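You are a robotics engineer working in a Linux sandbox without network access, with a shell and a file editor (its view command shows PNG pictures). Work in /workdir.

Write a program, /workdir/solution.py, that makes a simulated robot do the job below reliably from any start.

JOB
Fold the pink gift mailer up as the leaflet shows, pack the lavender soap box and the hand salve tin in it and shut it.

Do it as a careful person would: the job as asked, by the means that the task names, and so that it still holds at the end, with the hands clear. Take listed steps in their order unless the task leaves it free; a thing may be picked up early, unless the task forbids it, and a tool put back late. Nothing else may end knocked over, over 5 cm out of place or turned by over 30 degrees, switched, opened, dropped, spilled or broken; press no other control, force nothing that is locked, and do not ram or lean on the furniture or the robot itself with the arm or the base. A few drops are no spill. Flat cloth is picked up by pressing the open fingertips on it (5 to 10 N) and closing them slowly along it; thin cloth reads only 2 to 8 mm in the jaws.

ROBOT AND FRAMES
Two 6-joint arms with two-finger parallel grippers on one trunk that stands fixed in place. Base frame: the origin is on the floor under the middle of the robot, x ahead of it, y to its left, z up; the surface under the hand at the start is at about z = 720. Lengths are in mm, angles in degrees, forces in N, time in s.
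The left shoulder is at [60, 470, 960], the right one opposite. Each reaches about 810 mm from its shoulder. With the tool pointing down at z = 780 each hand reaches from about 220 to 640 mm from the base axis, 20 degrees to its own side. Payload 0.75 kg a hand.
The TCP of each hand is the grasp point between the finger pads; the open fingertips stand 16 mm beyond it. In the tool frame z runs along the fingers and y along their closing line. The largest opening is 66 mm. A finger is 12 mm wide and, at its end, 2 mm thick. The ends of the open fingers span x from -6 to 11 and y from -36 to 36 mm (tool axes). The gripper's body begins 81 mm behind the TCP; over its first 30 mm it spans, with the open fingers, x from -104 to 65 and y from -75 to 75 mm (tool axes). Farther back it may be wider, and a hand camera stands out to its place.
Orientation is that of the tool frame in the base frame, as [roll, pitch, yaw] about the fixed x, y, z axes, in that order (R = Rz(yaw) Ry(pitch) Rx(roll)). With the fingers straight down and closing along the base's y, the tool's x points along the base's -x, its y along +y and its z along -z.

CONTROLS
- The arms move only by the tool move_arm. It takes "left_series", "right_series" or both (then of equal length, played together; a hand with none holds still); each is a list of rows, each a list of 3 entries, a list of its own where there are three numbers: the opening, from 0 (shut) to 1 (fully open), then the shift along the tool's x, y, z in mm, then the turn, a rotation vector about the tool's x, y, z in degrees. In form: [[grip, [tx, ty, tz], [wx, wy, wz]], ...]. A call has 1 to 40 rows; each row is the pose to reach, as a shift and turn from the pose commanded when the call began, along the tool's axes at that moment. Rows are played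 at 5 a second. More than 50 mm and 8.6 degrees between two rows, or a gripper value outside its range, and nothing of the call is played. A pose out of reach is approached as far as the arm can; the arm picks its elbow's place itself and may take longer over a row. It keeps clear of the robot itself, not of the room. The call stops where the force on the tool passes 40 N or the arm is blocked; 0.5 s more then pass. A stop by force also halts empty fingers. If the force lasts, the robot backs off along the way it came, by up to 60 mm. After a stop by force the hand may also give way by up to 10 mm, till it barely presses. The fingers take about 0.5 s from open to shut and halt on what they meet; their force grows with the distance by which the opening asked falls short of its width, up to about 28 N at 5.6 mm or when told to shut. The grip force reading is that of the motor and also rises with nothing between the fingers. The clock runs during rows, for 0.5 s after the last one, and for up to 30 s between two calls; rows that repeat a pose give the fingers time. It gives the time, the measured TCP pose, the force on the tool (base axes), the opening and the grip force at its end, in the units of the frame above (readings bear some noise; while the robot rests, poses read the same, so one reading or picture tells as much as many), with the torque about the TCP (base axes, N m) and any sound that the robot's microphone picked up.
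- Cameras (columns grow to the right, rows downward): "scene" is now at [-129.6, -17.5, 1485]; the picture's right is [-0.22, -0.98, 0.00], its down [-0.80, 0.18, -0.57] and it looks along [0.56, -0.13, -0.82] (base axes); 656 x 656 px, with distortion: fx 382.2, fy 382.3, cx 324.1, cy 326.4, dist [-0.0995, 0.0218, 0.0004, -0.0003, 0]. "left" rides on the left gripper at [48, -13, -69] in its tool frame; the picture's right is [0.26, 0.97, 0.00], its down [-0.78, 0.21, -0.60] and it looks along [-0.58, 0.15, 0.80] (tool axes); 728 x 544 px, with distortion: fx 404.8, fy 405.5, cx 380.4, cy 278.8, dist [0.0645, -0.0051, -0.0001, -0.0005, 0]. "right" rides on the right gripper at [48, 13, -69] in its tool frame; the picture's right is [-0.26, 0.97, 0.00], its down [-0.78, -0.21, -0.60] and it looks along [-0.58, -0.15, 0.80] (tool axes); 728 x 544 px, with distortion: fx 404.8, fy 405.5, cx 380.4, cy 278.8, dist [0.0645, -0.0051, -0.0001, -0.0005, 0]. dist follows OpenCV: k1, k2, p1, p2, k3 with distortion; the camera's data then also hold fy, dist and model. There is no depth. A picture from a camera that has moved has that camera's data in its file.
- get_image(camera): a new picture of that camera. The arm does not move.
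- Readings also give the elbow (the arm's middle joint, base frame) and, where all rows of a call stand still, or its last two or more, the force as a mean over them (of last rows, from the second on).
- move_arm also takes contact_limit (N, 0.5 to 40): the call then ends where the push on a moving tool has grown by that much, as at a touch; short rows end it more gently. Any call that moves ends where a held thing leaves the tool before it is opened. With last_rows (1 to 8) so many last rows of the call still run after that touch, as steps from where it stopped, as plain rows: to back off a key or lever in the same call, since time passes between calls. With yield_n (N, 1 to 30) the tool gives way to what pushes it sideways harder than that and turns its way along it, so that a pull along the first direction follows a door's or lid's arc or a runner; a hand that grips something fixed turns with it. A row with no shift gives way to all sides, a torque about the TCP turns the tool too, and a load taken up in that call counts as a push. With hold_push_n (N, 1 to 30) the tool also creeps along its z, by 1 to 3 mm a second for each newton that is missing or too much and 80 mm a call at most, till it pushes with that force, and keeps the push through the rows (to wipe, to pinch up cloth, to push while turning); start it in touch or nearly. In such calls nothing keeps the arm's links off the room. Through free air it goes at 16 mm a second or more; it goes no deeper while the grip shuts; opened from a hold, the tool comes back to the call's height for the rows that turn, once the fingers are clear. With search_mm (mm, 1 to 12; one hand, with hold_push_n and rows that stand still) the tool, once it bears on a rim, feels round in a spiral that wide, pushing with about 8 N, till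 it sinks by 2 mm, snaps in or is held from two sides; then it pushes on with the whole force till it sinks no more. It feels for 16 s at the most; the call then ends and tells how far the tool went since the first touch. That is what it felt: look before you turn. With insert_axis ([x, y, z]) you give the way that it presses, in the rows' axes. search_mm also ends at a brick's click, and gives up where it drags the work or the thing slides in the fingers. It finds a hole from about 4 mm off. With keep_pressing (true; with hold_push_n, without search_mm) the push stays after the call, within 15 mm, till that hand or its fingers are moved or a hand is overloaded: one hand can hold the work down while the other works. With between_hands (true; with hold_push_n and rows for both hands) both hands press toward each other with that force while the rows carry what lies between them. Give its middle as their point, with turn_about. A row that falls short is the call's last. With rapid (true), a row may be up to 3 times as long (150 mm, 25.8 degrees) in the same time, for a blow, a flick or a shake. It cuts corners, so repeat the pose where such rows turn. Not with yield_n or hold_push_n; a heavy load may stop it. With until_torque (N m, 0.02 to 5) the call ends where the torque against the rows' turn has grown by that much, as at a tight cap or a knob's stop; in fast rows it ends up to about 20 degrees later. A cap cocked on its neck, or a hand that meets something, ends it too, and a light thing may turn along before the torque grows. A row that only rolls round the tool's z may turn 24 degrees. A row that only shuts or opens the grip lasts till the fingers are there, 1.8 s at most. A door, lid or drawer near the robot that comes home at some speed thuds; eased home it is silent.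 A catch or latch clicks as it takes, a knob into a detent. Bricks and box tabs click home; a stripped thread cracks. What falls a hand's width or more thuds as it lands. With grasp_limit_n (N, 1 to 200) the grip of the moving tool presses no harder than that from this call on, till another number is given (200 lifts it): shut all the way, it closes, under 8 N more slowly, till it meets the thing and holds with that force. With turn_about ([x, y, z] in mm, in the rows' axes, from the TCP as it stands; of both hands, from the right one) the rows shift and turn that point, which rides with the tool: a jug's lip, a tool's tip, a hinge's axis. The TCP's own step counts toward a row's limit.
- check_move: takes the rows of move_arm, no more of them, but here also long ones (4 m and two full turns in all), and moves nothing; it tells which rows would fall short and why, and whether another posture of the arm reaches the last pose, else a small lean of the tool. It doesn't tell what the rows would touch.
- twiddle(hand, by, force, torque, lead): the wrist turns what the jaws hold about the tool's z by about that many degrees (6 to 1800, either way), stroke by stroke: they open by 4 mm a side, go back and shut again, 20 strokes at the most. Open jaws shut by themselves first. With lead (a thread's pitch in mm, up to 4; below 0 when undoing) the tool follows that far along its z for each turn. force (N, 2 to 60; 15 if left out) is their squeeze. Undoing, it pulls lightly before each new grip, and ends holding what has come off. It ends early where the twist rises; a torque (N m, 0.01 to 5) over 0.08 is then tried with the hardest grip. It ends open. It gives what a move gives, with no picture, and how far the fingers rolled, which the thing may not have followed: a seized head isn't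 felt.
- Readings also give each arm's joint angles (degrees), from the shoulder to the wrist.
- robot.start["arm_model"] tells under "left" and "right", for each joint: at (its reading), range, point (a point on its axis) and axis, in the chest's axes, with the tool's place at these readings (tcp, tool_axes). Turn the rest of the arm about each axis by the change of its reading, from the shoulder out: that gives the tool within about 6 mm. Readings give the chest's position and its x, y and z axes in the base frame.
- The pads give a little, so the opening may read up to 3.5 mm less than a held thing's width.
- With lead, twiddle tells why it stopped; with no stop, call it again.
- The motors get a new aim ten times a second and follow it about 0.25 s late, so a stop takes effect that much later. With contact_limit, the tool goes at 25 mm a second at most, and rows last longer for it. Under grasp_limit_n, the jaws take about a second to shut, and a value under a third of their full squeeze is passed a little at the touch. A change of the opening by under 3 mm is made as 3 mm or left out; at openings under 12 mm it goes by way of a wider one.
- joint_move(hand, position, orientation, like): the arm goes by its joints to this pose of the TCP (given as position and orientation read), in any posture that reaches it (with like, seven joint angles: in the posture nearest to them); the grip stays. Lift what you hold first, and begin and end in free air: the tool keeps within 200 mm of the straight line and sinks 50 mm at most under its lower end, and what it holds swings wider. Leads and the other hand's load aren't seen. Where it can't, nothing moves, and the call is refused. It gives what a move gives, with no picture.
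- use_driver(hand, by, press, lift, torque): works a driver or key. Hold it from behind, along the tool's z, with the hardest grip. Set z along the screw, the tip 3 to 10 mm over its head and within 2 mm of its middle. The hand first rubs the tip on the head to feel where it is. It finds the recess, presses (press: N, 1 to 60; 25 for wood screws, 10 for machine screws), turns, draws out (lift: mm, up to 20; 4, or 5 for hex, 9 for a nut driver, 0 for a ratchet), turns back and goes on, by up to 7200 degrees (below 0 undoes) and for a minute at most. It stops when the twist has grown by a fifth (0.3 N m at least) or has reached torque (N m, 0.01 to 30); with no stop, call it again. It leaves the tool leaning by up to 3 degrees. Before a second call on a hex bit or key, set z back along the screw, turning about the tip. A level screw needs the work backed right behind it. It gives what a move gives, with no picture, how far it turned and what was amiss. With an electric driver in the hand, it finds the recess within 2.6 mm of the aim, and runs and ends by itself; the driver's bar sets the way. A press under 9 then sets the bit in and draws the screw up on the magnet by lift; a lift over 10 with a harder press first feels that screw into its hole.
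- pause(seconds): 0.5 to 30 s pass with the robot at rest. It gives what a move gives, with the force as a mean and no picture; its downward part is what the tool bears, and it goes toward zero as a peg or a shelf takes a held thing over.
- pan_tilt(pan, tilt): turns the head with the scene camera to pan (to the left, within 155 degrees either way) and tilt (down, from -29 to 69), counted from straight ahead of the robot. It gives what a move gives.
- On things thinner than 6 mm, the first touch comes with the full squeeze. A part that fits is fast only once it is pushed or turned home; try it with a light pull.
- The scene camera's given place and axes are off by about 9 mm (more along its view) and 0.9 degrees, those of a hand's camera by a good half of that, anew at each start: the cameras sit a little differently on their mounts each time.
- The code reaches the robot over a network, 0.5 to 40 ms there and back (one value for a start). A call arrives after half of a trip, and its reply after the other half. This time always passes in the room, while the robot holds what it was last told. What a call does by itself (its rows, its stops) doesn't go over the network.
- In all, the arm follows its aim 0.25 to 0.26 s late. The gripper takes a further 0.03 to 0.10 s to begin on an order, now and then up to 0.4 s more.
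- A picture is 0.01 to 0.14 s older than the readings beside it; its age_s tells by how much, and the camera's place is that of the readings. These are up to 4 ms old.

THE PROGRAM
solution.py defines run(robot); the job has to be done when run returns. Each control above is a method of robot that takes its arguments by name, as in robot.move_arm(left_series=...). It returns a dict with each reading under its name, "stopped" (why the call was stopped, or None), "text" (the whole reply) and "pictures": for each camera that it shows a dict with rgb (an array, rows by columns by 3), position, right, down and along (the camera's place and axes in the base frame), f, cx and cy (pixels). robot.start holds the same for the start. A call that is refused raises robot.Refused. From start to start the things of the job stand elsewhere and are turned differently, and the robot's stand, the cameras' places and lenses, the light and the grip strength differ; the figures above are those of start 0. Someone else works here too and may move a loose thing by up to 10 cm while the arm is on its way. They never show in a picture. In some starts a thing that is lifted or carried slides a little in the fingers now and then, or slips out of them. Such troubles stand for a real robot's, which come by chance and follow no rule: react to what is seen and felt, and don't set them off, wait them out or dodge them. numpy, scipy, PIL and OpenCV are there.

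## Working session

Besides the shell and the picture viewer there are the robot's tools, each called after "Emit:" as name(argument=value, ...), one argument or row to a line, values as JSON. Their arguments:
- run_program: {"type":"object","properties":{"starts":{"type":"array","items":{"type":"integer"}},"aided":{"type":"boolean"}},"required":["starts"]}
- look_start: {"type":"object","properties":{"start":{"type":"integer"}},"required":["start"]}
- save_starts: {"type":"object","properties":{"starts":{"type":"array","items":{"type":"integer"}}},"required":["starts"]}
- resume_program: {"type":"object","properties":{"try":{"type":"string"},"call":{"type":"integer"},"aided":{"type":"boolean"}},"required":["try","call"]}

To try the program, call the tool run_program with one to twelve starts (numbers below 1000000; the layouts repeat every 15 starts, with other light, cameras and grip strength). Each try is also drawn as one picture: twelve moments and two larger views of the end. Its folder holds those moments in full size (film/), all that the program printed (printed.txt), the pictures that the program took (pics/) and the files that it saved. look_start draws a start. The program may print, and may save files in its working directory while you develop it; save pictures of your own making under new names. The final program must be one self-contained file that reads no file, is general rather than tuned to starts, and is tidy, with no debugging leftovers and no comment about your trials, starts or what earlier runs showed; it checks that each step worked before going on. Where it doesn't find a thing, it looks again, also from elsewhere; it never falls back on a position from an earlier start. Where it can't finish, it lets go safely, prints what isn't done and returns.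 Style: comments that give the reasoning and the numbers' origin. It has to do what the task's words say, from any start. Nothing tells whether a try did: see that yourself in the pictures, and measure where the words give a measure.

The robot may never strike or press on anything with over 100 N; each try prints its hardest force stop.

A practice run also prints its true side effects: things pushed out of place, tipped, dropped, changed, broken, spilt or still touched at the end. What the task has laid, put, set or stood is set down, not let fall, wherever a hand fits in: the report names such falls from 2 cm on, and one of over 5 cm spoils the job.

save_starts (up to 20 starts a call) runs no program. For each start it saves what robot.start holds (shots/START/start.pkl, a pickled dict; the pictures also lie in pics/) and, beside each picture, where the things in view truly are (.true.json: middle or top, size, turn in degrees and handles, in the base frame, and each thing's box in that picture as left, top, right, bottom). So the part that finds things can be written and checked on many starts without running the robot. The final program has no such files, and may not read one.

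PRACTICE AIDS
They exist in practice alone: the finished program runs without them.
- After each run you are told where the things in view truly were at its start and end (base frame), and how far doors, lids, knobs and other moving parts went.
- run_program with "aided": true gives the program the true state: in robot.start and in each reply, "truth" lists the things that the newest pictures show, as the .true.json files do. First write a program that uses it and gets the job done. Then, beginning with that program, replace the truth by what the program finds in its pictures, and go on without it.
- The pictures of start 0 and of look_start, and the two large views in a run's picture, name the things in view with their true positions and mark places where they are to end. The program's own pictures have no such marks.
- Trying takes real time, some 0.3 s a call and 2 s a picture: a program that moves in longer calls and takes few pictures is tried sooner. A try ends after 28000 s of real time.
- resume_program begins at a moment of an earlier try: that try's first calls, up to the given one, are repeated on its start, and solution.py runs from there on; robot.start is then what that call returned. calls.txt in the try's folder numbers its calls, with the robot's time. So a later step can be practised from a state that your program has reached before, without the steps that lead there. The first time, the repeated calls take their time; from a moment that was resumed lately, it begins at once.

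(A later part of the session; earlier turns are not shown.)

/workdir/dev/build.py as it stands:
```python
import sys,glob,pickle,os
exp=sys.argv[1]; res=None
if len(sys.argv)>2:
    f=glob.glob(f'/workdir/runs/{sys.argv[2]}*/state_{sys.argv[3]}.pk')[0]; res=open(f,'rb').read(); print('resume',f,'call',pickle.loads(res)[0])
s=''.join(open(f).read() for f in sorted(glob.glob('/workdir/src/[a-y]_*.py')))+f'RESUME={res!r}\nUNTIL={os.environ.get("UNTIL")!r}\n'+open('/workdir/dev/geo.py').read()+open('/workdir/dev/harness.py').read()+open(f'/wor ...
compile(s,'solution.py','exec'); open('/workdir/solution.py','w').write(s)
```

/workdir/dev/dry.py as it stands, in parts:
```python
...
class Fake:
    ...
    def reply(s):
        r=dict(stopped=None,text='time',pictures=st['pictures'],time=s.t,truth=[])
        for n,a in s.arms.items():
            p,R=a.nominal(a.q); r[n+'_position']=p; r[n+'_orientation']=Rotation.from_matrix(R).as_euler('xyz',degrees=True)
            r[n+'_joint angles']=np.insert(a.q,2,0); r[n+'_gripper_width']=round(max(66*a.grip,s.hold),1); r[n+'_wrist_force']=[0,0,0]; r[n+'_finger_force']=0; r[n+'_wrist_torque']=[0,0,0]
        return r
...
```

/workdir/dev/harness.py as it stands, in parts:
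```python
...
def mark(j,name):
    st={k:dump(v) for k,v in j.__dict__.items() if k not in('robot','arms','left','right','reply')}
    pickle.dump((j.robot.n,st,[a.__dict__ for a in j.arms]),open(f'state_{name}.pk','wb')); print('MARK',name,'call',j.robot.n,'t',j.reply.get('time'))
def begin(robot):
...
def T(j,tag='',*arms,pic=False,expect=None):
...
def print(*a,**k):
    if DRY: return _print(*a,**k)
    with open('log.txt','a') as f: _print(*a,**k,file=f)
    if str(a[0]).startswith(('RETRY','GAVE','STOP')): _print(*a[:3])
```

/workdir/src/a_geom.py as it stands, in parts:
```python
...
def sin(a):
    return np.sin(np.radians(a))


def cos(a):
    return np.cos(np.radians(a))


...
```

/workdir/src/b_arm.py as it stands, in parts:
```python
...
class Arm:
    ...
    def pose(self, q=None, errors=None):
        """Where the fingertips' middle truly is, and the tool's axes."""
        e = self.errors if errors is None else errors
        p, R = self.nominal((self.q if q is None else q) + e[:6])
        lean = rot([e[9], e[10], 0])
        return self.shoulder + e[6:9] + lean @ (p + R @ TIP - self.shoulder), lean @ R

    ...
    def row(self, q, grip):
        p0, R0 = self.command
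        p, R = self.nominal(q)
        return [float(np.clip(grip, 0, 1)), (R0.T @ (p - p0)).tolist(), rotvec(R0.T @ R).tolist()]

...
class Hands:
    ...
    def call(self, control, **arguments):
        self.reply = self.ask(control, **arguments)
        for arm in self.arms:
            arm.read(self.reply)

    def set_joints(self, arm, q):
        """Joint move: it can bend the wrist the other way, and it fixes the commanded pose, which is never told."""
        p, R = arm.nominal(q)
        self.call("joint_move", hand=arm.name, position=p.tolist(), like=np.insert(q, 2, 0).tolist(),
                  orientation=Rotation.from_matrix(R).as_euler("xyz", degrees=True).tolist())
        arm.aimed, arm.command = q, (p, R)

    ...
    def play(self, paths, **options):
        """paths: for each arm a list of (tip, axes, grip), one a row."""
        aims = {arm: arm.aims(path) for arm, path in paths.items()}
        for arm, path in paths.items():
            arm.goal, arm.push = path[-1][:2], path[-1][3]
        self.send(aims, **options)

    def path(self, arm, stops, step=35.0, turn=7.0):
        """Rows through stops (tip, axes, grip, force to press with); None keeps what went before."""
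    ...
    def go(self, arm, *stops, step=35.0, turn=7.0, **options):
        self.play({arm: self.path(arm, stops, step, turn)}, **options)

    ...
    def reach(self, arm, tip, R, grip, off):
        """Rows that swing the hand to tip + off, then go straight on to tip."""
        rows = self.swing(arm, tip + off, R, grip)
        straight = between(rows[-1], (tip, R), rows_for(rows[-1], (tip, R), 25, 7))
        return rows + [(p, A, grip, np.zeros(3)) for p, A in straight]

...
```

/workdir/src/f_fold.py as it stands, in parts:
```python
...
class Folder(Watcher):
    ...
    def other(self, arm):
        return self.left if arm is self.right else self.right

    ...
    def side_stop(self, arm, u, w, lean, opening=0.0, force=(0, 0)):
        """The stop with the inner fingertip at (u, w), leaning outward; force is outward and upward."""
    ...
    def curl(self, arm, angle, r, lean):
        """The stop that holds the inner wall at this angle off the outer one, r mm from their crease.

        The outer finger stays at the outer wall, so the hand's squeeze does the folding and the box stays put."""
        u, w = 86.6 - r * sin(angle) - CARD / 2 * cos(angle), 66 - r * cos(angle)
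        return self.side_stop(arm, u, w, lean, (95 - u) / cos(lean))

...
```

View /tmp/a.png

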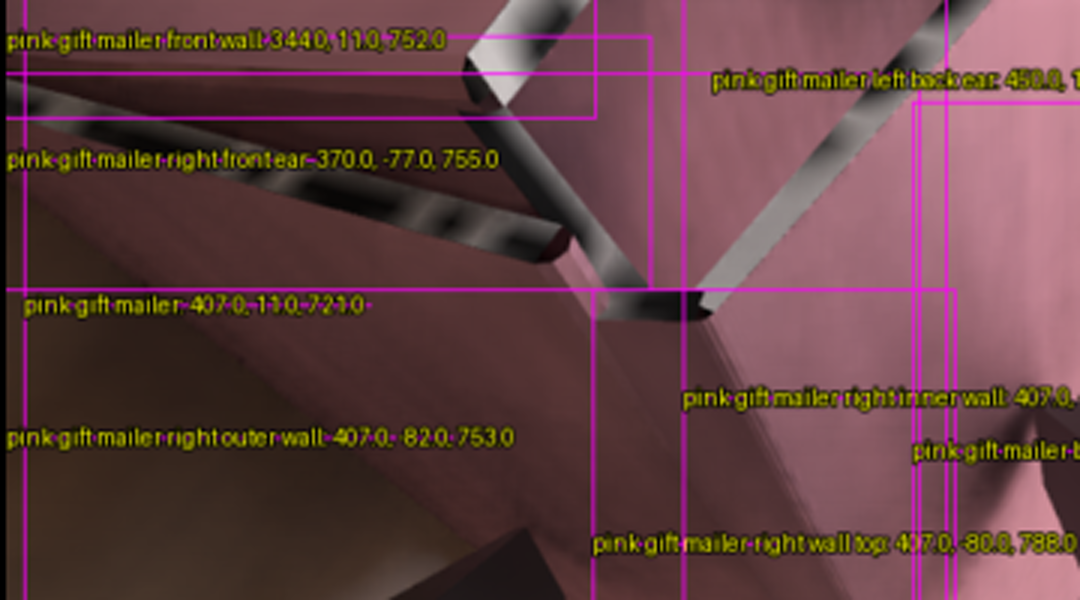

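```bash
cd /workdir && for d in runs/0[4-8]*; do f=$d/log.txt; [ -f $f ] || f=$d/printed.txt; if grep -q "astride" $f 2>/dev/null; then echo "== $d"; grep -E "(tilted|under|astride|curl 22|squeezed|slid|ear held):" $f | grep -E "[rl][TI]=" | sed -E 's/\| off[^|]*//; s/ miss.*(w [0-9]+)/ \1/' | cut -c1-110; fi; done | tail -130
```

```text
== runs/072_start0
[180] astride: F=84 B=83 rfe=90 lfe=81 lbe=81 rO=90 rT=68 rI=112 rW=1 | l w 9 f+/right top:0 f+/right inner:-1
== runs/075_start0
[155] tilted: rfe=85 rT=11 rI=23 | r w 64 f-/right back ear:-4 f-/right front ear:-6 f-/right outer:1 f-/right
[165] under: F=82 B=76 rfe=81 rT=7 rI=20 | r w 0
[167] astride: rfe=90 rbe=92 rO=90 rT=43 rI=32 | r w 57 f+/right inner:1
[172] ear held: F=92 rbe=89 lfe=90 rO=88 rT=48 | l w 2 f+/left front ear:-1 f-/left front ear:0
[177] curl 22: lbe=89 rO=89 rT=98 rI=63 rW=1 | r w 29 d405/lid:-1 f+/right inner:-2 d405/right wing:-3
[179] squeezed: lbe=86 rT=96 rI=65 lO=4 rW=-0 | r w 20 d405/lid:1 d405/tuck:-8 f-/right outer:-0 f-/right top:
== runs/076_start0
[155] tilted: rfe=84 rT=10 rI=24 | r w 64 f-/right back ear:-4 f-/right front ear:-6 f-/right outer:1 f-/right
[165] under: F=82 B=76 rfe=81 rT=7 rI=20 | r w 0
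[167] astride: rfe=90 rbe=92 rO=90 rT=43 rI=33 | r w 57 f+/right inner:1
[175] curl 22: F=91 B=83 lbe=80 rT=73 rI=88 | r w 28 f+/right inner:-1
[178] squeezed: lfe=82 lbe=75 rT=70 rI=111 lO=2 | r w 8 f-/right outer:1 f+/right top:0 f+/right inner:-2
[216] tilted: F=86 B=82 rfe=86 rbe=114 rO=65 rT=44 rI=71 | r w 0
== runs/077_start0
[149] tilted: rfe=84 rT=11 rI=23 | r w 64 f-/right back ear:-4 f-/right front ear:-6 f-/right outer:0 f-/right
[159] under: F=82 B=76 rfe=81 rT=7 rI=21 | r w 0
[161] astride: rfe=89 rbe=91 rO=89 rT=47 rI=33 | r w 57 f+/right inner:1
[165] ear held: F=92 lfe=90 rT=51 rI=30 | l w 2 f+/left front ear:-1 f-/left front ear:-0
[169] ear held: F=90 B=89 rbe=90 lfe=81 lbe=72 rO=90 rI=29 | l w 2 f+/left back ear:-1 f-/left back ear:0 f-/l
[170] curl 22: B=92 lbe=74 rT=98 rI=62 | r w 29 d405/lid:-5 d405/tuck:-0 f+/right inner:-1 d405/right wing:-6
[172] squeezed: lbe=71 rO=89 rT=96 rI=66 lO=4 | r w 19 d405/lid:-0 d405/tuck:-13 f-/right outer:-1 f-/right to
[194] astride: F=87 B=81 lid=1 tuck=-1 rbe=87 lfe=81 rO=80 rT=55 rI=49 lO=0 | r w 56
[202] ear held: F=88 B=92 rfe=87 rbe=89 lfe=82 lbe=94 rO=65 rT=58 rI=50 | l w 0 f+/left back ear:-1 f-/left ba
[218] astride: F=87 B=80 rfe=88 rbe=87 lfe=75 lbe=81 rO=80 rT=55 rI=49 | r w 56
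[227] curl 22: F=91 B=82 rfe=90 lfe=78 lbe=80 rO=86 rT=9 rI=125 rW=8 | r w 32 f+/right inner:-1
[229] squeezed: B=91 rbe=90 lfe=71 lbe=74 rO=90 rT=35 rI=132 rW=2 | r w 12 d405/tuck:-4 f-/right outer:1 f+/ri
[233] slid: B=89 lfe=68 rT=61 rI=119 | r w 9 d405/lid:-2 d405/tuck:-3 f+/right top:1 f+/right inner:-1 d405/ri
[264] curl 22: B=91 rfe=96 rbe=122 rO=91 rT=-3 rI=119 rW=-4 | r w 41 f-/right outer:1 f+/right inner:-1
[266] squeezed: rfe=90 rbe=90 lfe=71 rT=34 rI=132 rW=-2 | r w 12 f+/right inner:-2
[270] slid: rT=60 rI=120 | r w 9 f+/right top:1 f+/right inner:-2
== runs/078_start0
[149] tilted: rfe=86 rT=14 rI=20 | r w 65 f-/right back ear:-4 f-/right front ear:-6 f-/right outer:-0 f-/righ
[159] under: F=82 B=76 rfe=81 rT=6 rI=17 | r w 0
[161] astride: rfe=89 rbe=94 rO=89 rT=56 rI=27 | r w 54 f+/right inner:0
[165] ear held: F=92 rbe=90 lfe=90 rO=87 rT=60 rI=23 | l w 2 f+/left front ear:-1 f-/left front ear:0
[169] ear held: F=89 B=89 lfe=81 lbe=73 rO=90 rI=21 | l w 2 f+/left back ear:-1 f-/left back ear:0 f-/left fro
== runs/079_start0
[149] tilted: rfe=85 rT=10 rI=24 | r w 64 f-/right back ear:-4 f-/right front ear:-6 f-/right outer:0 f-/right
[161] under: F=82 B=76 tuck=-1 rfe=81 rT=8 rI=21 | r w 0 f+/right inner:0
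[163] astride: rfe=90 rbe=94 rO=90 rT=45 rI=31 | r w 57
[167] ear held: F=92 lfe=90 rT=48 | l w 3 f+/left front ear:-0 f-/left front ear:0
[171] ear held: F=91 B=89 rbe=90 lfe=82 lbe=73 rT=50 rI=29 | l w 2 f+/left back ear:-0 f-/left back ear:-0 f-/
[172] curl 22: rT=99 rI=57 | r w 29 f+/right inner:-0
[174] squeezed: lfe=80 rT=76 rI=105 lO=2 | r w 8 f-/right outer:-0 f+/right top:-1 f+/right inner:-1
[176] slid: lfe=78 lbe=71 rT=80 rI=100 lO=1 | r w 9 f+/right top:-0 f+/right inner:-1
[196] tilted: lbe=76 lT=8 lI=26 | l w 63 f+/left back ear:-5 f+/left front ear:-6 f+/left top:1 f-/left inner:
[204] under: lfe=82 lbe=79 lT=9 lI=21 | l w 0 f-/left inner:-2
[206] astride: F=89 B=88 lfe=90 lbe=90 lO=90 lT=45 lI=31 | l w 57 f+/left outer:1
[209] curl 22: rO=90 lT=99 lI=57 | l w 28 f+/left outer:-0 f-/left inner:1
[212] squeezed: lT=71 lI=109 | l w 8 f+/left outer:-1 f+/left top:0 f-/left inner:0
[214] slid: B=89 lT=82 lI=99 | l w 9 f+/left outer:-1 f+/left top:1 f-/left inner:0
== runs/080_start0
[149] tilted: rfe=85 rT=11 rI=23 | r w 64 f-/right back ear:-3 f-/right front ear:-6 f-/right outer:1 f-/right
[161] under: rfe=82 rT=9 rI=20 | r w 0 f+/right inner:0
[163] astride: rfe=90 rbe=95 rO=90 rT=46 rI=30 | r w 57
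[167] ear held: F=92 lfe=90 rT=48 | l w 2 f+/left front ear:-1 f-/left front ear:0
[171] ear held: B=86 rbe=90 lfe=82 lbe=73 rT=50 rI=29 | l w 2 f+/left back ear:-1 f-/left back ear:0 f-/left f
[172] curl 22: F=91 rO=89 rT=98 rI=59 | r w 28 f+/right inner:-1
[174] squeezed: rT=70 rI=110 lO=2 | r w 8 f-/right outer:-0 f+/right top:0 f+/right inner:-1
[176] slid: lfe=80 lbe=71 rT=80 rI=100 lO=1 | r w 9 f-/right outer:1 f+/right top:0 f+/right inner:-1
[196] tilted: lbe=74 lT=5 lI=28 | l w 61 f+/left back ear:-5 f+/left front ear:-4 f+/left top:0 f-/left inner:
[204] under: B=88 lbe=76 lO=2 lT=7 lI=22 | l w 0 f-/left inner:-2
[206] astride: F=89 B=87 lfe=90 lbe=90 lO=90 lT=40 lI=40 | l w 57 f+/left outer:1
[209] curl 22: B=88 lO=89 lT=98 lI=58 | l w 28 f+/left outer:-0 f-/left inner:1
[212] squeezed: lT=75 lI=105 | l w 8 f+/left outer:-1 f+/left top:0 f-/left inner:-0
[214] slid: B=89 lO=90 lT=81 lI=99 | l w 9 f+/left outer:-0 f-/left inner:-0
== runs/080_start4
[189] tilted: rT=11 rI=23 | r w 64 f-/right back ear:-5 f-/right front ear:-7 f-/right outer:0 f-/right top:0 
[218] tilted: rT=9 rI=34 | r w 62 f-/right back ear:-4 f-/right front ear:-7 f-/right outer:0 f-/right top:0 f
[230] under: rO=2 rT=6 rI=26 | r w 0 f+/right inner:-1
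[232] astride: rfe=94 rbe=92 rO=91 rT=17 rI=66 | r w 57 f-/right outer:0 f+/right inner:0
[236] ear held: F=92 rfe=90 rbe=91 lfe=90 rI=70 | l w 3 f-/left front ear:-2
[240] ear held: F=91 B=86 rbe=90 lfe=83 lbe=73 rT=15 rI=72 | l w 2 f+/left back ear:1 f-/left back ear:-1 f-/l
[241] curl 22: rT=18 rI=137 | r w 27 f-/right outer:-1
[245] squeezed: lfe=82 lbe=71 rT=58 rI=122 lO=1 | r w 8 f-/right front ear:1 f-/right outer:-2 f-/right top:-1
[247] slid: rT=60 rI=119 | r w 9 f-/right outer:-1 f+/right inner:1
[268] astride: B=79 rbe=87 rO=81 rI=82 | r w 53 f-/right outer:0 f+/right inner:-1
[276] ear held: F=90 B=92 rbe=89 lfe=83 lbe=75 rO=80 rI=84 | l w 3 f+/left back ear:1 f-/left back ear:-1
[279] curl 22: rO=88 rI=134 rW=12 | r w 35 f-/right front ear:-0 f-/right outer:-1 f-/right top:1
[281] squeezed: B=89 rbe=90 lbe=73 rO=90 rI=128 rW=5 | r w 11 f-/right front ear:-2 f-/right outer:-1 f-/right
[285] slid: lbe=71 rI=120 | r w 9 f-/right front ear:-1 f-/right outer:-1 f+/right inner:-8
== runs/080_start6
[157] tilted: F=82 B=74 rT=13 rI=20 | r w 64 f-/right back ear:-7 f-/right front ear:-8 f-/right outer:-0 f-/r
[169] under: F=84 B=73 rT=9 rI=18 | r w 0 f+/right inner:-2
[171] astride: F=82 rbe=96 rO=90 rT=49 rI=27 | r w 57 f-/right front ear:-2 f-/right outer:1 f+/right inner:1
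[175] ear held: F=92 rbe=97 lfe=90 rT=53 rI=25 | l w 2 f+/left front ear:0 f-/left front ear:-1
[179] ear held: B=88 rbe=90 lfe=80 lbe=73 rT=55 rI=24 | l w 3 f+/left back ear:1 f-/left back ear:-0 f-/left f
[180] curl 22: F=91 rT=99 rI=59 | r w 29 f-/right front ear:-2 f+/right inner:1
[182] squeezed: lfe=79 lbe=71 rT=72 rI=108 lO=2 | r w 8 f-/right front ear:-5 f-/right outer:-2 f-/right top:-
[184] slid: lfe=77 rT=80 rI=100 | r w 9 f-/right front ear:-4 f-/right outer:-1 f-/right top:1 f+/right inner:
[204] tilted: lbe=76 lT=10 lI=25 | l w 62 f+/left back ear:-4 f+/left front ear:-6 f+/left top:-0 f-/left inne
[212] under: lfe=80 lbe=77 lT=9 lI=21 | l w 0 f-/left inner:-1
[214] astride: F=89 lfe=90 lbe=90 lO=90 lT=45 lI=31 | l w 57 f+/left outer:1 f-/left inner:1
[217] curl 22: rT=92 lO=89 lT=98 lI=59 | l w 27 f+/left outer:0 f-/left inner:-0
[220] squeezed: lO=90 lT=79 lI=101 | l w 8 f+/left outer:-0 f+/left top:1 f-/left top:1 f-/left inner:-1
[222] slid: B=89 lT=80 lI=100 | l w 9 f+/left outer:0 f-/left inner:-0
```

```bash
cd /workdir && cat > dev/e47.py <<'EOF'
def run(robot):
    j=begin(robot); arm,other=j.right,j.left
    at=lambda *s:j.side_stop(arm,*s)
    arc = [at(93.2 + r * cos(a), r * sin(a), 50, opening, (-1, 0.4)) for a, r, opening in ((20, 118, 0), (32, 113, 0), (45, 104, 0), (60, 93, 0), (75, 84, 10), (88, 81, 25))]
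    j.play({arm: j.reach(arm, *at(232, 8, 37)[:3], 40 * Z)})
    j.go(arm, at(230, 2, 37), at(220, 2, 37, 0, (-2.5, 0)), at(218, 10, 40, 0, (-2.5, 0.4)), at(215, 23, 45, 0, (-2, 0.4)), step=4); T(j,'under',arm)
    for k,s in enumerate(arc+[at(88, 82, 52, 30,(-2,0)), at(81,82,54,36,(-2,-1)), at(74,80,55,42,(-1,-1)), at(68, 76, 56, 48), at(62, 72, 54, 56)]):
        j.go(arm,s,step=8); T(j,f'arc {k}',arm)
    mark(j,'astride')
EOF
python3 dev/build.py e47 081_start4 started
```

```text
resume /workdir/runs/081_start4/state_started.pk call 229
```

Emit:
resume_program(
  try="runs/081_start4",
  call=229,
  aided=true,
)

```text
start 4: the program ran to its end; ended at 565 s after 13 calls; force stops 0; side effects: gift mailer is still touched; gift mailer right inner is still touched; picture: runs/082_start4/film.png
truly, at the start (base frame, mm): pink gift mailer middle [343.0, -14.0, 721.0], turned -122.0 degrees; lavender soap box middle [310.0, -356.0, 733.0], turned -87.0 degrees; pink gift mailer inside top [346.0, -16.0, 723.0], turned -122.0 degrees; hand salve tin middle [403.0, -357.0, 732.0], turned -91.0 degrees; pink gift mailer back wall middle [419.0, -63.0, 721.0], turned to -0.0 degrees (shut 90.0, open 0.0); pink gift mailer front wall middle [266.0, 34.0, 721.0], turned to 0.0 degrees (shut 90.0, open 0.0); pink gift mailer left outer wall middle [409.0, 92.0, 721.0], turned to -0.0 degrees (shut 90.0, open 0.0); pink gift mailer left back ear middle [480.0, 37.0, 721.0], turned to 0.0 degrees (shut 90.0, open 0.0); pink gift mailer left front ear middle [329.0, 131.0, 721.0], turned to -0.0 degrees (shut 90.0, open 0.0); pink gift mailer left wall top middle [428.0, 121.0, 721.0], turned to 0.0 degrees (shut 90.0, open 0.0); pink gift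 mailer right outer wall middle [276.0, -120.0, 721.0], turned to -0.0 degrees (shut 90.0, open 0.0); pink gift mailer right back ear middle [356.0, -160.0, 721.0], turned to 0.0 degrees (shut 90.0, open 0.0); pink gift mailer left inner wall middle [446.0, 150.0, 721.0], turned to 0.0 degrees (shut 90.0, open 0.0); pink gift mailer lid middle [495.0, -110.0, 721.0], turned to -0.0 degrees (shut 90.0, open 0.0); pink gift mailer right wall top middle [258.0, -150.0, 721.0], turned to 0.0 degrees (shut 90.0, open 0.0); pink gift mailer left lid wing middle [551.0, -21.0, 721.0], turned to 0.0 degrees (shut 90.0, open 0.0)
truly, at the end (base frame, mm): pink gift mailer middle [407.0, 11.0, 721.0], turned -90.0 degrees; lavender soap box middle [310.0, -356.0, 733.0], turned -87.0 degrees; pink gift mailer inside top [411.0, 11.0, 723.0], turned -90.0 degrees; hand salve tin middle [403.0, -357.0, 732.0], turned -91.0 degrees; pink gift mailer right wall top middle [407.0, -77.0, 787.0], turned to 41.1 degrees (shut 90.0, open 0.0); pink gift mailer right outer wall middle [407.0, -81.0, 753.0], turned to 92.6 degrees (shut 90.0, open 0.0); pink gift mailer right front ear middle [369.0, -70.0, 755.0], turned to 109.6 degrees (shut 90.0, open 0.0); pink gift mailer right inner wall middle [407.0, -44.0, 795.0], turned to 35.4 degrees (shut 90.0, open 0.0); pink gift mailer front wall middle [344.0, 11.0, 752.0], turned to 82.3 degrees (shut 90.0, open 0.0); pink gift mailer right back ear middle [450.0, -75.0, 758.0], turned to 99.3 degrees (shut 90.0, open 0.0); pink gift mailer back wall middle [475.0, 11.0, 752.0], turned to 73.4 degrees (shut 90.0, open 0.0); pink gift mailer left back ear middle [450.0, 105.0, 758.0], turned to 80.3 degrees (shut 90.0, open 0.0);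 pink gift mailer left outer wall middle [407.0, 136.0, 722.0], turned to 0.0 degrees (shut 90.0, open 0.0); pink gift mailer right lid wing middle [501.0, -94.0, 837.0], turned to 0.0 degrees (shut 90.0, open 0.0); pink gift mailer left wall top middle [407.0, 171.0, 722.0], turned to 0.4 degrees (shut 90.0, open 0.0); pink gift mailer lid middle [501.0, 11.0, 837.0], turned to -0.5 degrees (shut 90.0, open 0.0)
truly, parts that move: pink gift mailer back wall turns from 90 (shut) to 0 (open) degrees: -0 at the start, -0 to 74.7 on the way, 73.4 at the end; pink gift mailer front wall turns from 90 (shut) to 0 (open) degrees: 0 at the start, 0 to 82.4 on the way, 82.3 at the end; pink gift mailer left outer wall turns from 90 (shut) to 0 (open) degrees: -0 at the start, -0 to -0 on the way, 0 at the end; pink gift mailer left back ear turns from 90 (shut) to 0 (open) degrees: 0 at the start, 0 to 80.3 on the way, 80.3 at the end; pink gift mailer left front ear turns from 90 (shut) to 0 (open) degrees: -0 at the start, -0 to -0 on the way, -0 at the end; pink gift mailer left wall top turns from 90 (shut) to 0 (open) degrees: 0 at the start, 0 to 0.4 on the way, 0.4 at the end; pink gift mailer right outer wall turns from 90 (shut) to 0 (open) degrees: -0 at the start, -0.1 to 92.6 on the way, 92.6 at the end; pink gift mailer right back ear turns from 90 (shut) to 0 (open) degrees: 0 at the start, 0 to 99.3 on the way, 99.3 at the end
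```

```bash
cd /workdir && cat $(ls -d runs/* | tail -1)/log.txt
```

```text
[231] under: F=82 B=73 rfe=83 rbe=79 rO=2 rT=6 rI=26 | off [0.2 0.4] 0.0 | r miss [-4 -2 2] F [ 0 2 -2] w 0 f+/right inner:-0
[232] arc 0: rO=7 rT=8 rI=29 | off [0.2 0.4] 0.0 | r miss [-2 -1 1] F [ 1 2 -2] w 0 f+/right inner:-1
[233] arc 1: rO=14 rT=11 rI=33 | off [0.2 0.4] 0.0 | r miss [0 0 1] F [ 2 -0 -3] w 0 f+/right inner:-1
[234] arc 2: rO=30 | off [0.2 0.4] 0.0 | r miss [-0 1 1] F [ 2 1 -2] w 0 f+/right inner:-0 f-/right inner:0
[235] arc 3: rO=53 rT=7 rI=25 | off [0.2 0.4] 0.0 | r miss [-1 0 1] F [ 1 2 -2] w 0 f+/right inner:0 f-/right inner:1
[236] arc 4: rfe=86 rbe=84 rO=73 rT=4 rI=20 | off [0.2 0.4] 0.0 | r miss [-1 -1 -1] F [1 0 2] w 10 f+/right inner:1
[237] arc 5: rfe=89 rbe=89 rO=87 | off [0.2 0.4] 0.0 | r miss [-2 -1 1] F [ 3 -2 2] w 25 f+/right inner:1
[238] arc 6: rfe=96 rbe=92 rO=91 rT=7 rI=23 | off [0.2 0.4] 0.0 | r miss [-3 -2 2] F [ 4 -1 2] w 30 f+/right inner:-0
[239] arc 7: rfe=107 rbe=97 rO=92 rT=12 rI=29 | off [0.2 0.4] 0.0 | r miss [-2 -2 2] F [ 4 -2 4] w 36 f+/right inner:-0
[240] arc 8: rfe=109 rbe=98 rT=20 rI=35 | off [0.2 0.4] 0.0 | r miss [-1 -2 1] F [ 4 -3 5] w 42 f+/right inner:0
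[241] arc 9: rT=31 | off [0.2 0.4] 0.0 | r miss [-1 -0 3] F [ 3 -3 5] w 48 f+/right inner:0
[242] arc 10: rT=41 | off [0.2 0.4] 0.0 | r miss [-0 2 3] F [ 3 -2 5] w 57 f-/right outer:1 f+/right inner:0
MARK astride call 242 t 565.1
```

```bash
cd /workdir && cat > dev/e48.py <<'EOF'
def run(robot):
    j=begin(robot); arm,other=j.right,j.left
    def show(tag): print(tag,[ (a.name[0],(a.pose()[0]-a.goal[0]).round(1),a.force) for a in j.arms], j.reply['stopped'])
    show('before')
    aims=arm.aims(j.path(arm,[j.curl(arm, *g) for g in ((14, 46, 0), (7, 42, 0), (0, 38, 0))],3))
    j.call('move_arm',right_series=[arm.row(*r) for r in aims]); show('after'); print(j.reply['text'])
    j.call('pause',seconds=1); show('pause')
    j.set_joints(other,other.aimed); show('resync')
EOF
python3 dev/build.py e48 080_start4 curlright; grep -n "MARK curlright" runs/080_start4/log.txt
```

```text
resume /workdir/runs/080_start4/state_curlright.pk call 279
76:MARK curlright call 241 t 582.5
94:MARK curlright call 279 t 661.2
```

```bash
cd /workdir && sed -i 's/arm,other=j.right,j.left/arm,other=j.left,j.right/; s/right_series/left_series/' dev/e48.py && python3 dev/build.py e48 080_start0 curlleft
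```

```text
resume /workdir/runs/080_start0/state_curlleft.pk call 209
```

Emit:
resume_program(
  try="runs/080_start0",
  call=209,
  aided=true,
)

```text
start 0: the program ran to its end; ended at 507 s after 3 calls; force stops 0; side effects: gift mailer left side is still touched; gift mailer left inner is still touched; picture: runs/083_start0/film.png
truly, at the start (base frame, mm): pink gift mailer middle [312.0, -7.0, 721.0], turned -114.0 degrees; lavender soap box middle [301.0, -417.0, 733.0], turned -76.0 degrees; pink gift mailer inside top [316.0, -9.0, 723.0], turned -114.0 degrees; hand salve tin middle [393.0, -401.0, 732.0], turned -80.0 degrees; pink gift mailer front wall middle [229.0, 29.0, 721.0], turned to 0.0 degrees (shut 90.0, open 0.0); pink gift mailer right outer wall middle [262.0, -122.0, 721.0], turned to -0.0 degrees (shut 90.0, open 0.0); pink gift mailer back wall middle [395.0, -43.0, 721.0], turned to -0.0 degrees (shut 90.0, open 0.0); pink gift mailer right wall top middle [248.0, -154.0, 721.0], turned to 0.0 degrees (shut 90.0, open 0.0); pink gift mailer right back ear middle [347.0, -149.0, 721.0], turned to 0.0 degrees (shut 90.0, open 0.0); pink gift mailer left outer wall middle [362.0, 107.0, 721.0], turned to -0.0 degrees (shut 90.0, open 0.0); pink gift mailer right inner wall middle [234.0, -185.0, 721.0], turned to 0.0 degrees (shut 90.0, open 0.0); outer shower door middle [168.0, -645.0, 944.0], slid to 0.0 (shut 0.0, open 580.0); pink gift mailer left front ear middle [276.0, 135.0, 721.0], turned to -0.0 degrees (shut 90.0, open 0.0); pink gift mailer left back ear middle [440.0, 64.0, 721.0], turned to 0.0 degrees (shut 90.0, open 0.0); pink gift mailer left wall top middle [376.0, 139.0, 721.0],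 turned to 0.0 degrees (shut 90.0, open 0.0); pink gift mailer lid middle [476.0, -79.0, 721.0], turned to -0.0 degrees (shut 90.0, open 0.0)
truly, at the end (base frame, mm): pink gift mailer middle [398.0, 21.0, 724.0], turned -90.0 degrees; lavender soap box middle [301.0, -417.0, 733.0], turned -76.0 degrees; pink gift mailer inside top [402.0, 21.0, 726.0], turned -90.0 degrees; hand salve tin middle [393.0, -401.0, 732.0], turned -80.0 degrees; pink gift mailer left inner wall middle [399.0, 107.0, 761.0], turned to 109.5 degrees (shut 90.0, open 0.0); pink gift mailer left outer wall middle [399.0, 114.0, 758.0], turned to 89.9 degrees (shut 90.0, open 0.0); pink gift mailer left front ear middle [366.0, 111.0, 757.0], turned to 89.6 degrees (shut 90.0, open 0.0); pink gift mailer left wall top middle [399.0, 110.0, 791.0], turned to 69.3 degrees (shut 90.0, open 0.0); pink gift mailer left back ear middle [432.0, 111.0, 757.0], turned to 89.6 degrees (shut 90.0, open 0.0); pink gift mailer front wall middle [339.0, 21.0, 756.0], turned to 89.3 degrees (shut 90.0, open 0.0); pink gift mailer left lid wing middle [463.0, 124.0, 847.0], turned to 0.0 degrees (shut 90.0, open 0.0); pink gift mailer back wall middle [459.0, 20.0, 755.0], turned to 87.9 degrees (shut 90.0, open 0.0); pink gift mailer lid middle [463.0, 18.0, 844.0], turned to -0.5 degrees (shut 90.0, open 0.0); pink gift mailer right inner wall middle [398.0, -66.0, 754.0], turned to 91.7 degrees (shut 90.0, open 0.0); pink gift mailer right wall top middle [398.0, -70.0, 785.0], turned to 87.6 degrees (shut 90.0, open 0.0); pink gift mailer right outer wall middle [398.0, -73.0, 754.0], turned to 89.6 degrees (shut 90.0, open 0.0)
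truly, parts that move: pink gift mailer front wall turns from 90 (shut) to 0 (open) degrees: 0 at the start, 0 to 148.7 on the way, 89.3 at the end; pink gift mailer right outer wall turns from 90 (shut) to 0 (open) degrees: -0 at the start, -0.1 to 90.4 on the way, 89.6 at the end; pink gift mailer back wall turns from 90 (shut) to 0 (open) degrees: -0 at the start, -0 to 141.3 on the way, 87.9 at the end; pink gift mailer right wall top turns from 90 (shut) to 0 (open) degrees: 0 at the start, 0 to 98 on the way, 87.6 at the end; pink gift mailer right back ear turns from 90 (shut) to 0 (open) degrees: 0 at the start, -44.5 to 156.1 on the way, 89.8 at the end; pink gift mailer left outer wall turns from 90 (shut) to 0 (open) degrees: -0 at the start, -4.9 to 90.4 on the way, 89.9 at the end; pink gift mailer right inner wall turns from 90 (shut) to 0 (open) degrees: 0 at the start, 0 to 109.8 on the way, 91.7 at the end; outer shower door slides from 0 (shut) to 580 (open) mm: 0 at the start, 0 to 0 on the way, 0 at the end
```

```bash
cd /workdir && cat $(ls -d runs/* | tail -1)/log.txt
```

```text
before [('l', array([ 0.8, -2. ,  1.7]), array([-2.2,  1.9,  3.4])), ('r', array([-0.9, -0.2, -1.5]), array([3.3, 2. , 0.6]))] None
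   MSG 210 stopped in row 9 (left hand): the held thing left the tool; the commanded pose is now the measured one
after [('l', array([-1.7, 11.8,  8. ]), array([-0.5,  0.7,  0.6])), ('r', array([-0.6,  0.2, -1.7]), array([0.9, 1.3, 0.9]))] stopped in row 9 (left hand): the held thing left the tool; the commanded pose is now the measured one
time: 505.1
left_position: [394.9, 108.8, 764.6]
left_orientation: [-177.9, 21.4, -179.4]
left_wrist_force: [-0.5, 0.7, 0.6]
left_wrist_torque: [0.07, -0.02, 0.0]
left_gripper_width: 9.9
left_finger_force: 4.5
left_joint angles: [53.5, 37.3, 0.0, 97.8, 150.7, -33.9, -103.4]
left_elbow: [196.0, 285.9, 1163.2]
right_position: [328.6, -292.8, 944.0]
right_orientation: [177.0, -0.9, 174.4]
right_wrist_force: [0.9, 1.3, 0.9]
right_wrist_torque: [-0.03, 0.04, -0.03]
right_gripper_width: 65.3
right_finger_force: 0.0
right_joint angles: [31.5, -3.2, 0.0, 116.7, 3.3, 65.5, 35.7]
right_elbow: [96.0, -448.1, 1263.0]
left joints allow a turn about the tool's z of: [70.0, -280.0]
chest position: [0.1, 0.1, 960.1]
chest axes: [[1.0, 0.0, 0.0], [0.0, 1.0, 0.0], [0.0, 0.0, 1.0]]
head pan, tilt: [-10.1, 57.0]
stopped in row 9 (left hand): the held thing left the tool; the commanded pose is now the measured one
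pause [('l', array([-1.7, 11.8,  8. ]), array([-0.1,  0.1,  0.3])), ('r', array([-0.7,  0.2, -1.8]), array([ 2.5,  1.7, -0.5]))] None
resync [('l', array([-1.7, 11.7,  8. ]), array([-0.1,  1.1, -0.2])), ('r', array([-1.8, -0.6, -1.5]), array([ 2.5,  2.3, -0.7]))] None
```

```bash
cd /workdir && grep -E "calibrated|nipped|tilted|RETRY|see" runs/080_start1/log.txt | cut -c1-220 | head -32; echo; grep -E "calibrated|nipped|tilted|RETRY" runs/080_start6/log.txt | cut -c1-200 | head -12
```

```text
calibrated 12 12 [3.8 1.1 0.4 0.3 1.4 0.2 5.5 0.6 0.7 0.4 1.  0.2] [-0.2 -0.5  0.2  0.9  1.7 -0.6  1.7 -1.9  0.2  0.2  0.2  1.5  0.6  0.9 -0.1 -0.3  0. ] [ 1.5 -0.8  0.4 -4.2  0.  -2.7 -1.7  1.9 -1.1 -0.5  0.3 -1.7 -2.4 
   see [295.2  -4.4 -65.3] 1.00 {'back': 0, 'right back ear': 1} err [-0.1  0.1 -0. ]
   see [304.9  16.2 -84.7] 1.00 {'back': 0} err [-0.   0.2  0.1]
   see [301.6  19.1 -87.6] 1.00 {'back': 0} err [0.  0.  0.3]
   see [301.6  19.1 -87.6] 1.00 {'back': 0} err [-0.   0.2  0.2]
[52] nipped: rbe=1 | off [0. 0.3] -0.3 | r miss [ 1 -0 0] F [-1 0 12] w 66 f+/back:-0 f-/right back ear:-2
[53] tilted: rbe=38 | off [0. 0.3] -0.3 | r miss [-1 1 0] F [ 4 -3 16] w 61 f+/back:1 f-/right back ear:-1
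   see [301.9  18.9 -87.5] 1.00 {'back': 0, 'right back ear': 16} err [-0.1 -0.1  0.4]
   see [348.4   9.2 -92.1] 0.99 {'back': 0} err [-0.2  0.1  0.1]
   see [348.8   8.5 -92. ] 1.00 {'back': 0} err [-0.1  0.   0.2]
   see [336.4  -1.5 -85.4] 0.97 {'back': 83} err [ 0.2 -0.5  0.6]
   see [336.1  -1.6 -85.4] 0.96 {'back': 83, 'front': 8} err [-0.  -0.7  0.6]
   see [405.4  15.1 -88.9] 0.96 {'back': 79} err [-1.5  0.   0.2]
   see [405.2  15.3 -88.9] 0.95 {'back': 79} err [-1.8  0.2  0.2]
[99] nipped: B=80 | off [0.2 1.9] -0.2 | r miss [-1 1 0] F [-1 0 12] w 64 f+/floor:0 f-/front:-3 f-/table:1
[100] tilted: F=0 | off [0.2 1.9] -0.2 | r miss [ 2 7 -6] F [-3 1 8] w 40 f+/floor:1 f+/front:1
RETRY 102 the fingers slid over the card's edge [('raise_front', 1125), ('nip', 1019), ('check', 57)]
   see [405.6  15.4 -89.3] 0.96 {'back': 80, 'front': 1} err [-0.6  0.3  0.1]
   see [405.6  15.6 -89.3] 0.94 {'back': 80} err [-0.7  0.3  0.1]
[120] nipped: tuck=-1 | off [0.1 0.7] -0.2 | r miss [0 1 0] F [-1 0 10] w 66 f+/floor:0 f-/front:-2
[121] tilted: | off [0.1 0.7] -0.2 | r miss [ 3 6 -5] F [-0 1 10] w 41 f+/floor:1 f+/front:1
RETRY 123 the fingers slid over the card's edge [('raise_front', 1125), ('nip', 1019), ('check', 57)]
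   see [405.5  16.  -89.4] 0.97 {'back': 79, 'front': 1} err [-0.7  0.2  0.2]
   see [405.5  16.1 -89.4] 0.95 {'back': 79} err [-0.7  0.3  0.3]
[141] nipped: B=78 | off [-0.3 2.8] 0.5 | r miss [2 3 0] F [ 0 -1 11] w 66 f+/floor:0 f-/front:-2
[142] tilted: | off [-0.4 2.8] 0.6 | r miss [ 3 8 -4] F [-2 1 9] w 45
RETRY 144 the fingers slid over the card's edge [('raise_front', 1125), ('nip', 1019), ('check', 57)]
   see [406.6  17.1 -88.8] 0.96 {'back': 79, 'front': 1} err [-1.3 -0.   0.3]
   see [407.   17.2 -88.8] 0.95 {'back': 79} err [-1.2  0.2  0.1]
[162] nipped: | off [0.1 1.2] -0.0 | r miss [1 1 0] F [ 0 -0 12] w 65 f+/floor:0 f-/front:-2
[163] tilted: | off [0.1 0.4] -0.3 | r miss [ 4 9 -7] F [-0 1 6] w 31 f+/floor:1 f+/front:1
RETRY 165 the fingers slid over the card's edge [('raise_front', 1125), ('nip', 1019), ('check', 57)]

calibrated 12 12 [0.2 0.2 0.2 0.1 0.3 0.  0.3 0.1 0.2 0.2 0.2 0.1] [ 0.7  0.   0.1 -4.   0.3 -1.5 -1.  -1.1 -0.2  0.3 -0.2 -5.7 -1.   2.6  0.2 -0.1  0.1] [-0.4  0.2 -0.9  2.6  0.1 -1.4  1.   1.1 -0.6 
[52] nipped: | off [-0.3 -1. ] -0.2 | r miss [ 1 1 -0] F [ 1 1 14] w 66 f+/back:-0 f-/right back ear:-2 f-/table:0
[53] tilted: rbe=38 | off [-0.3 -1. ] -0.2 | r miss [-0 0 -1] F [ 3 -0 14] w 62 f+/back:-0 f-/right back ear:-2
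[99] nipped: B=80 rO=0 | off [0.5 2.2] 0.2 | r miss [3 2 0] F [ 2 -0 14] w 66 f+/floor:0 f-/front:-2
[100] tilted: F=37 | off [0.8 2.1] 0.1 | r miss [ 3 3 -0] F [ 5 -5 18] w 64 f+/floor:0 f-/front:-2
[156] nipped: | off [ 0.4 -0.1] -0.3 | r miss [1 1 0] F [ 3 -1 14] w 66 f-/right outer:-0 f-/right top:-0 f+/right inner:-2
[157] tilted: F=82 B=74 rT=13 rI=20 | off [ 0.4 -0.1] -0.3 | r miss [ 0 1 -0] F [ 7 -3 20] w 64 f-/right back ear:-7 f-/right front ear:-8 f-/right outer:-0 f-/right top:-0 f+/right inner:-2
[203] nipped: lO=-0 lI=2 | off [-0.2 0.9] -0.2 | l miss [-2 2 -0] F [-1 1 9] w 65 f+/left outer:-0 f+/left top:-0 f-/left inner:-1 f-/table:1
[204] tilted: lbe=76 lT=10 lI=25 | off [-0.2 0.9] -0.2 | l miss [-2 1 0] F [-4 -2 17] w 62 f+/left back ear:-4 f+/left front ear:-6 f+/left top:-0 f-/left inner:-2
RETRY 240 the lavender soap box is gone from where it was seen [('pack', 1462), ('pick', 1422), ('check', 57)]
RETRY 250 the lavender soap box is gone from where it was seen [('pack', 1462), ('pick', 1422), ('check', 57)]
RETRY 260 the lavender soap box is gone from where it was seen [('pack', 1462), ('pick', 1422), ('check', 57)]
```

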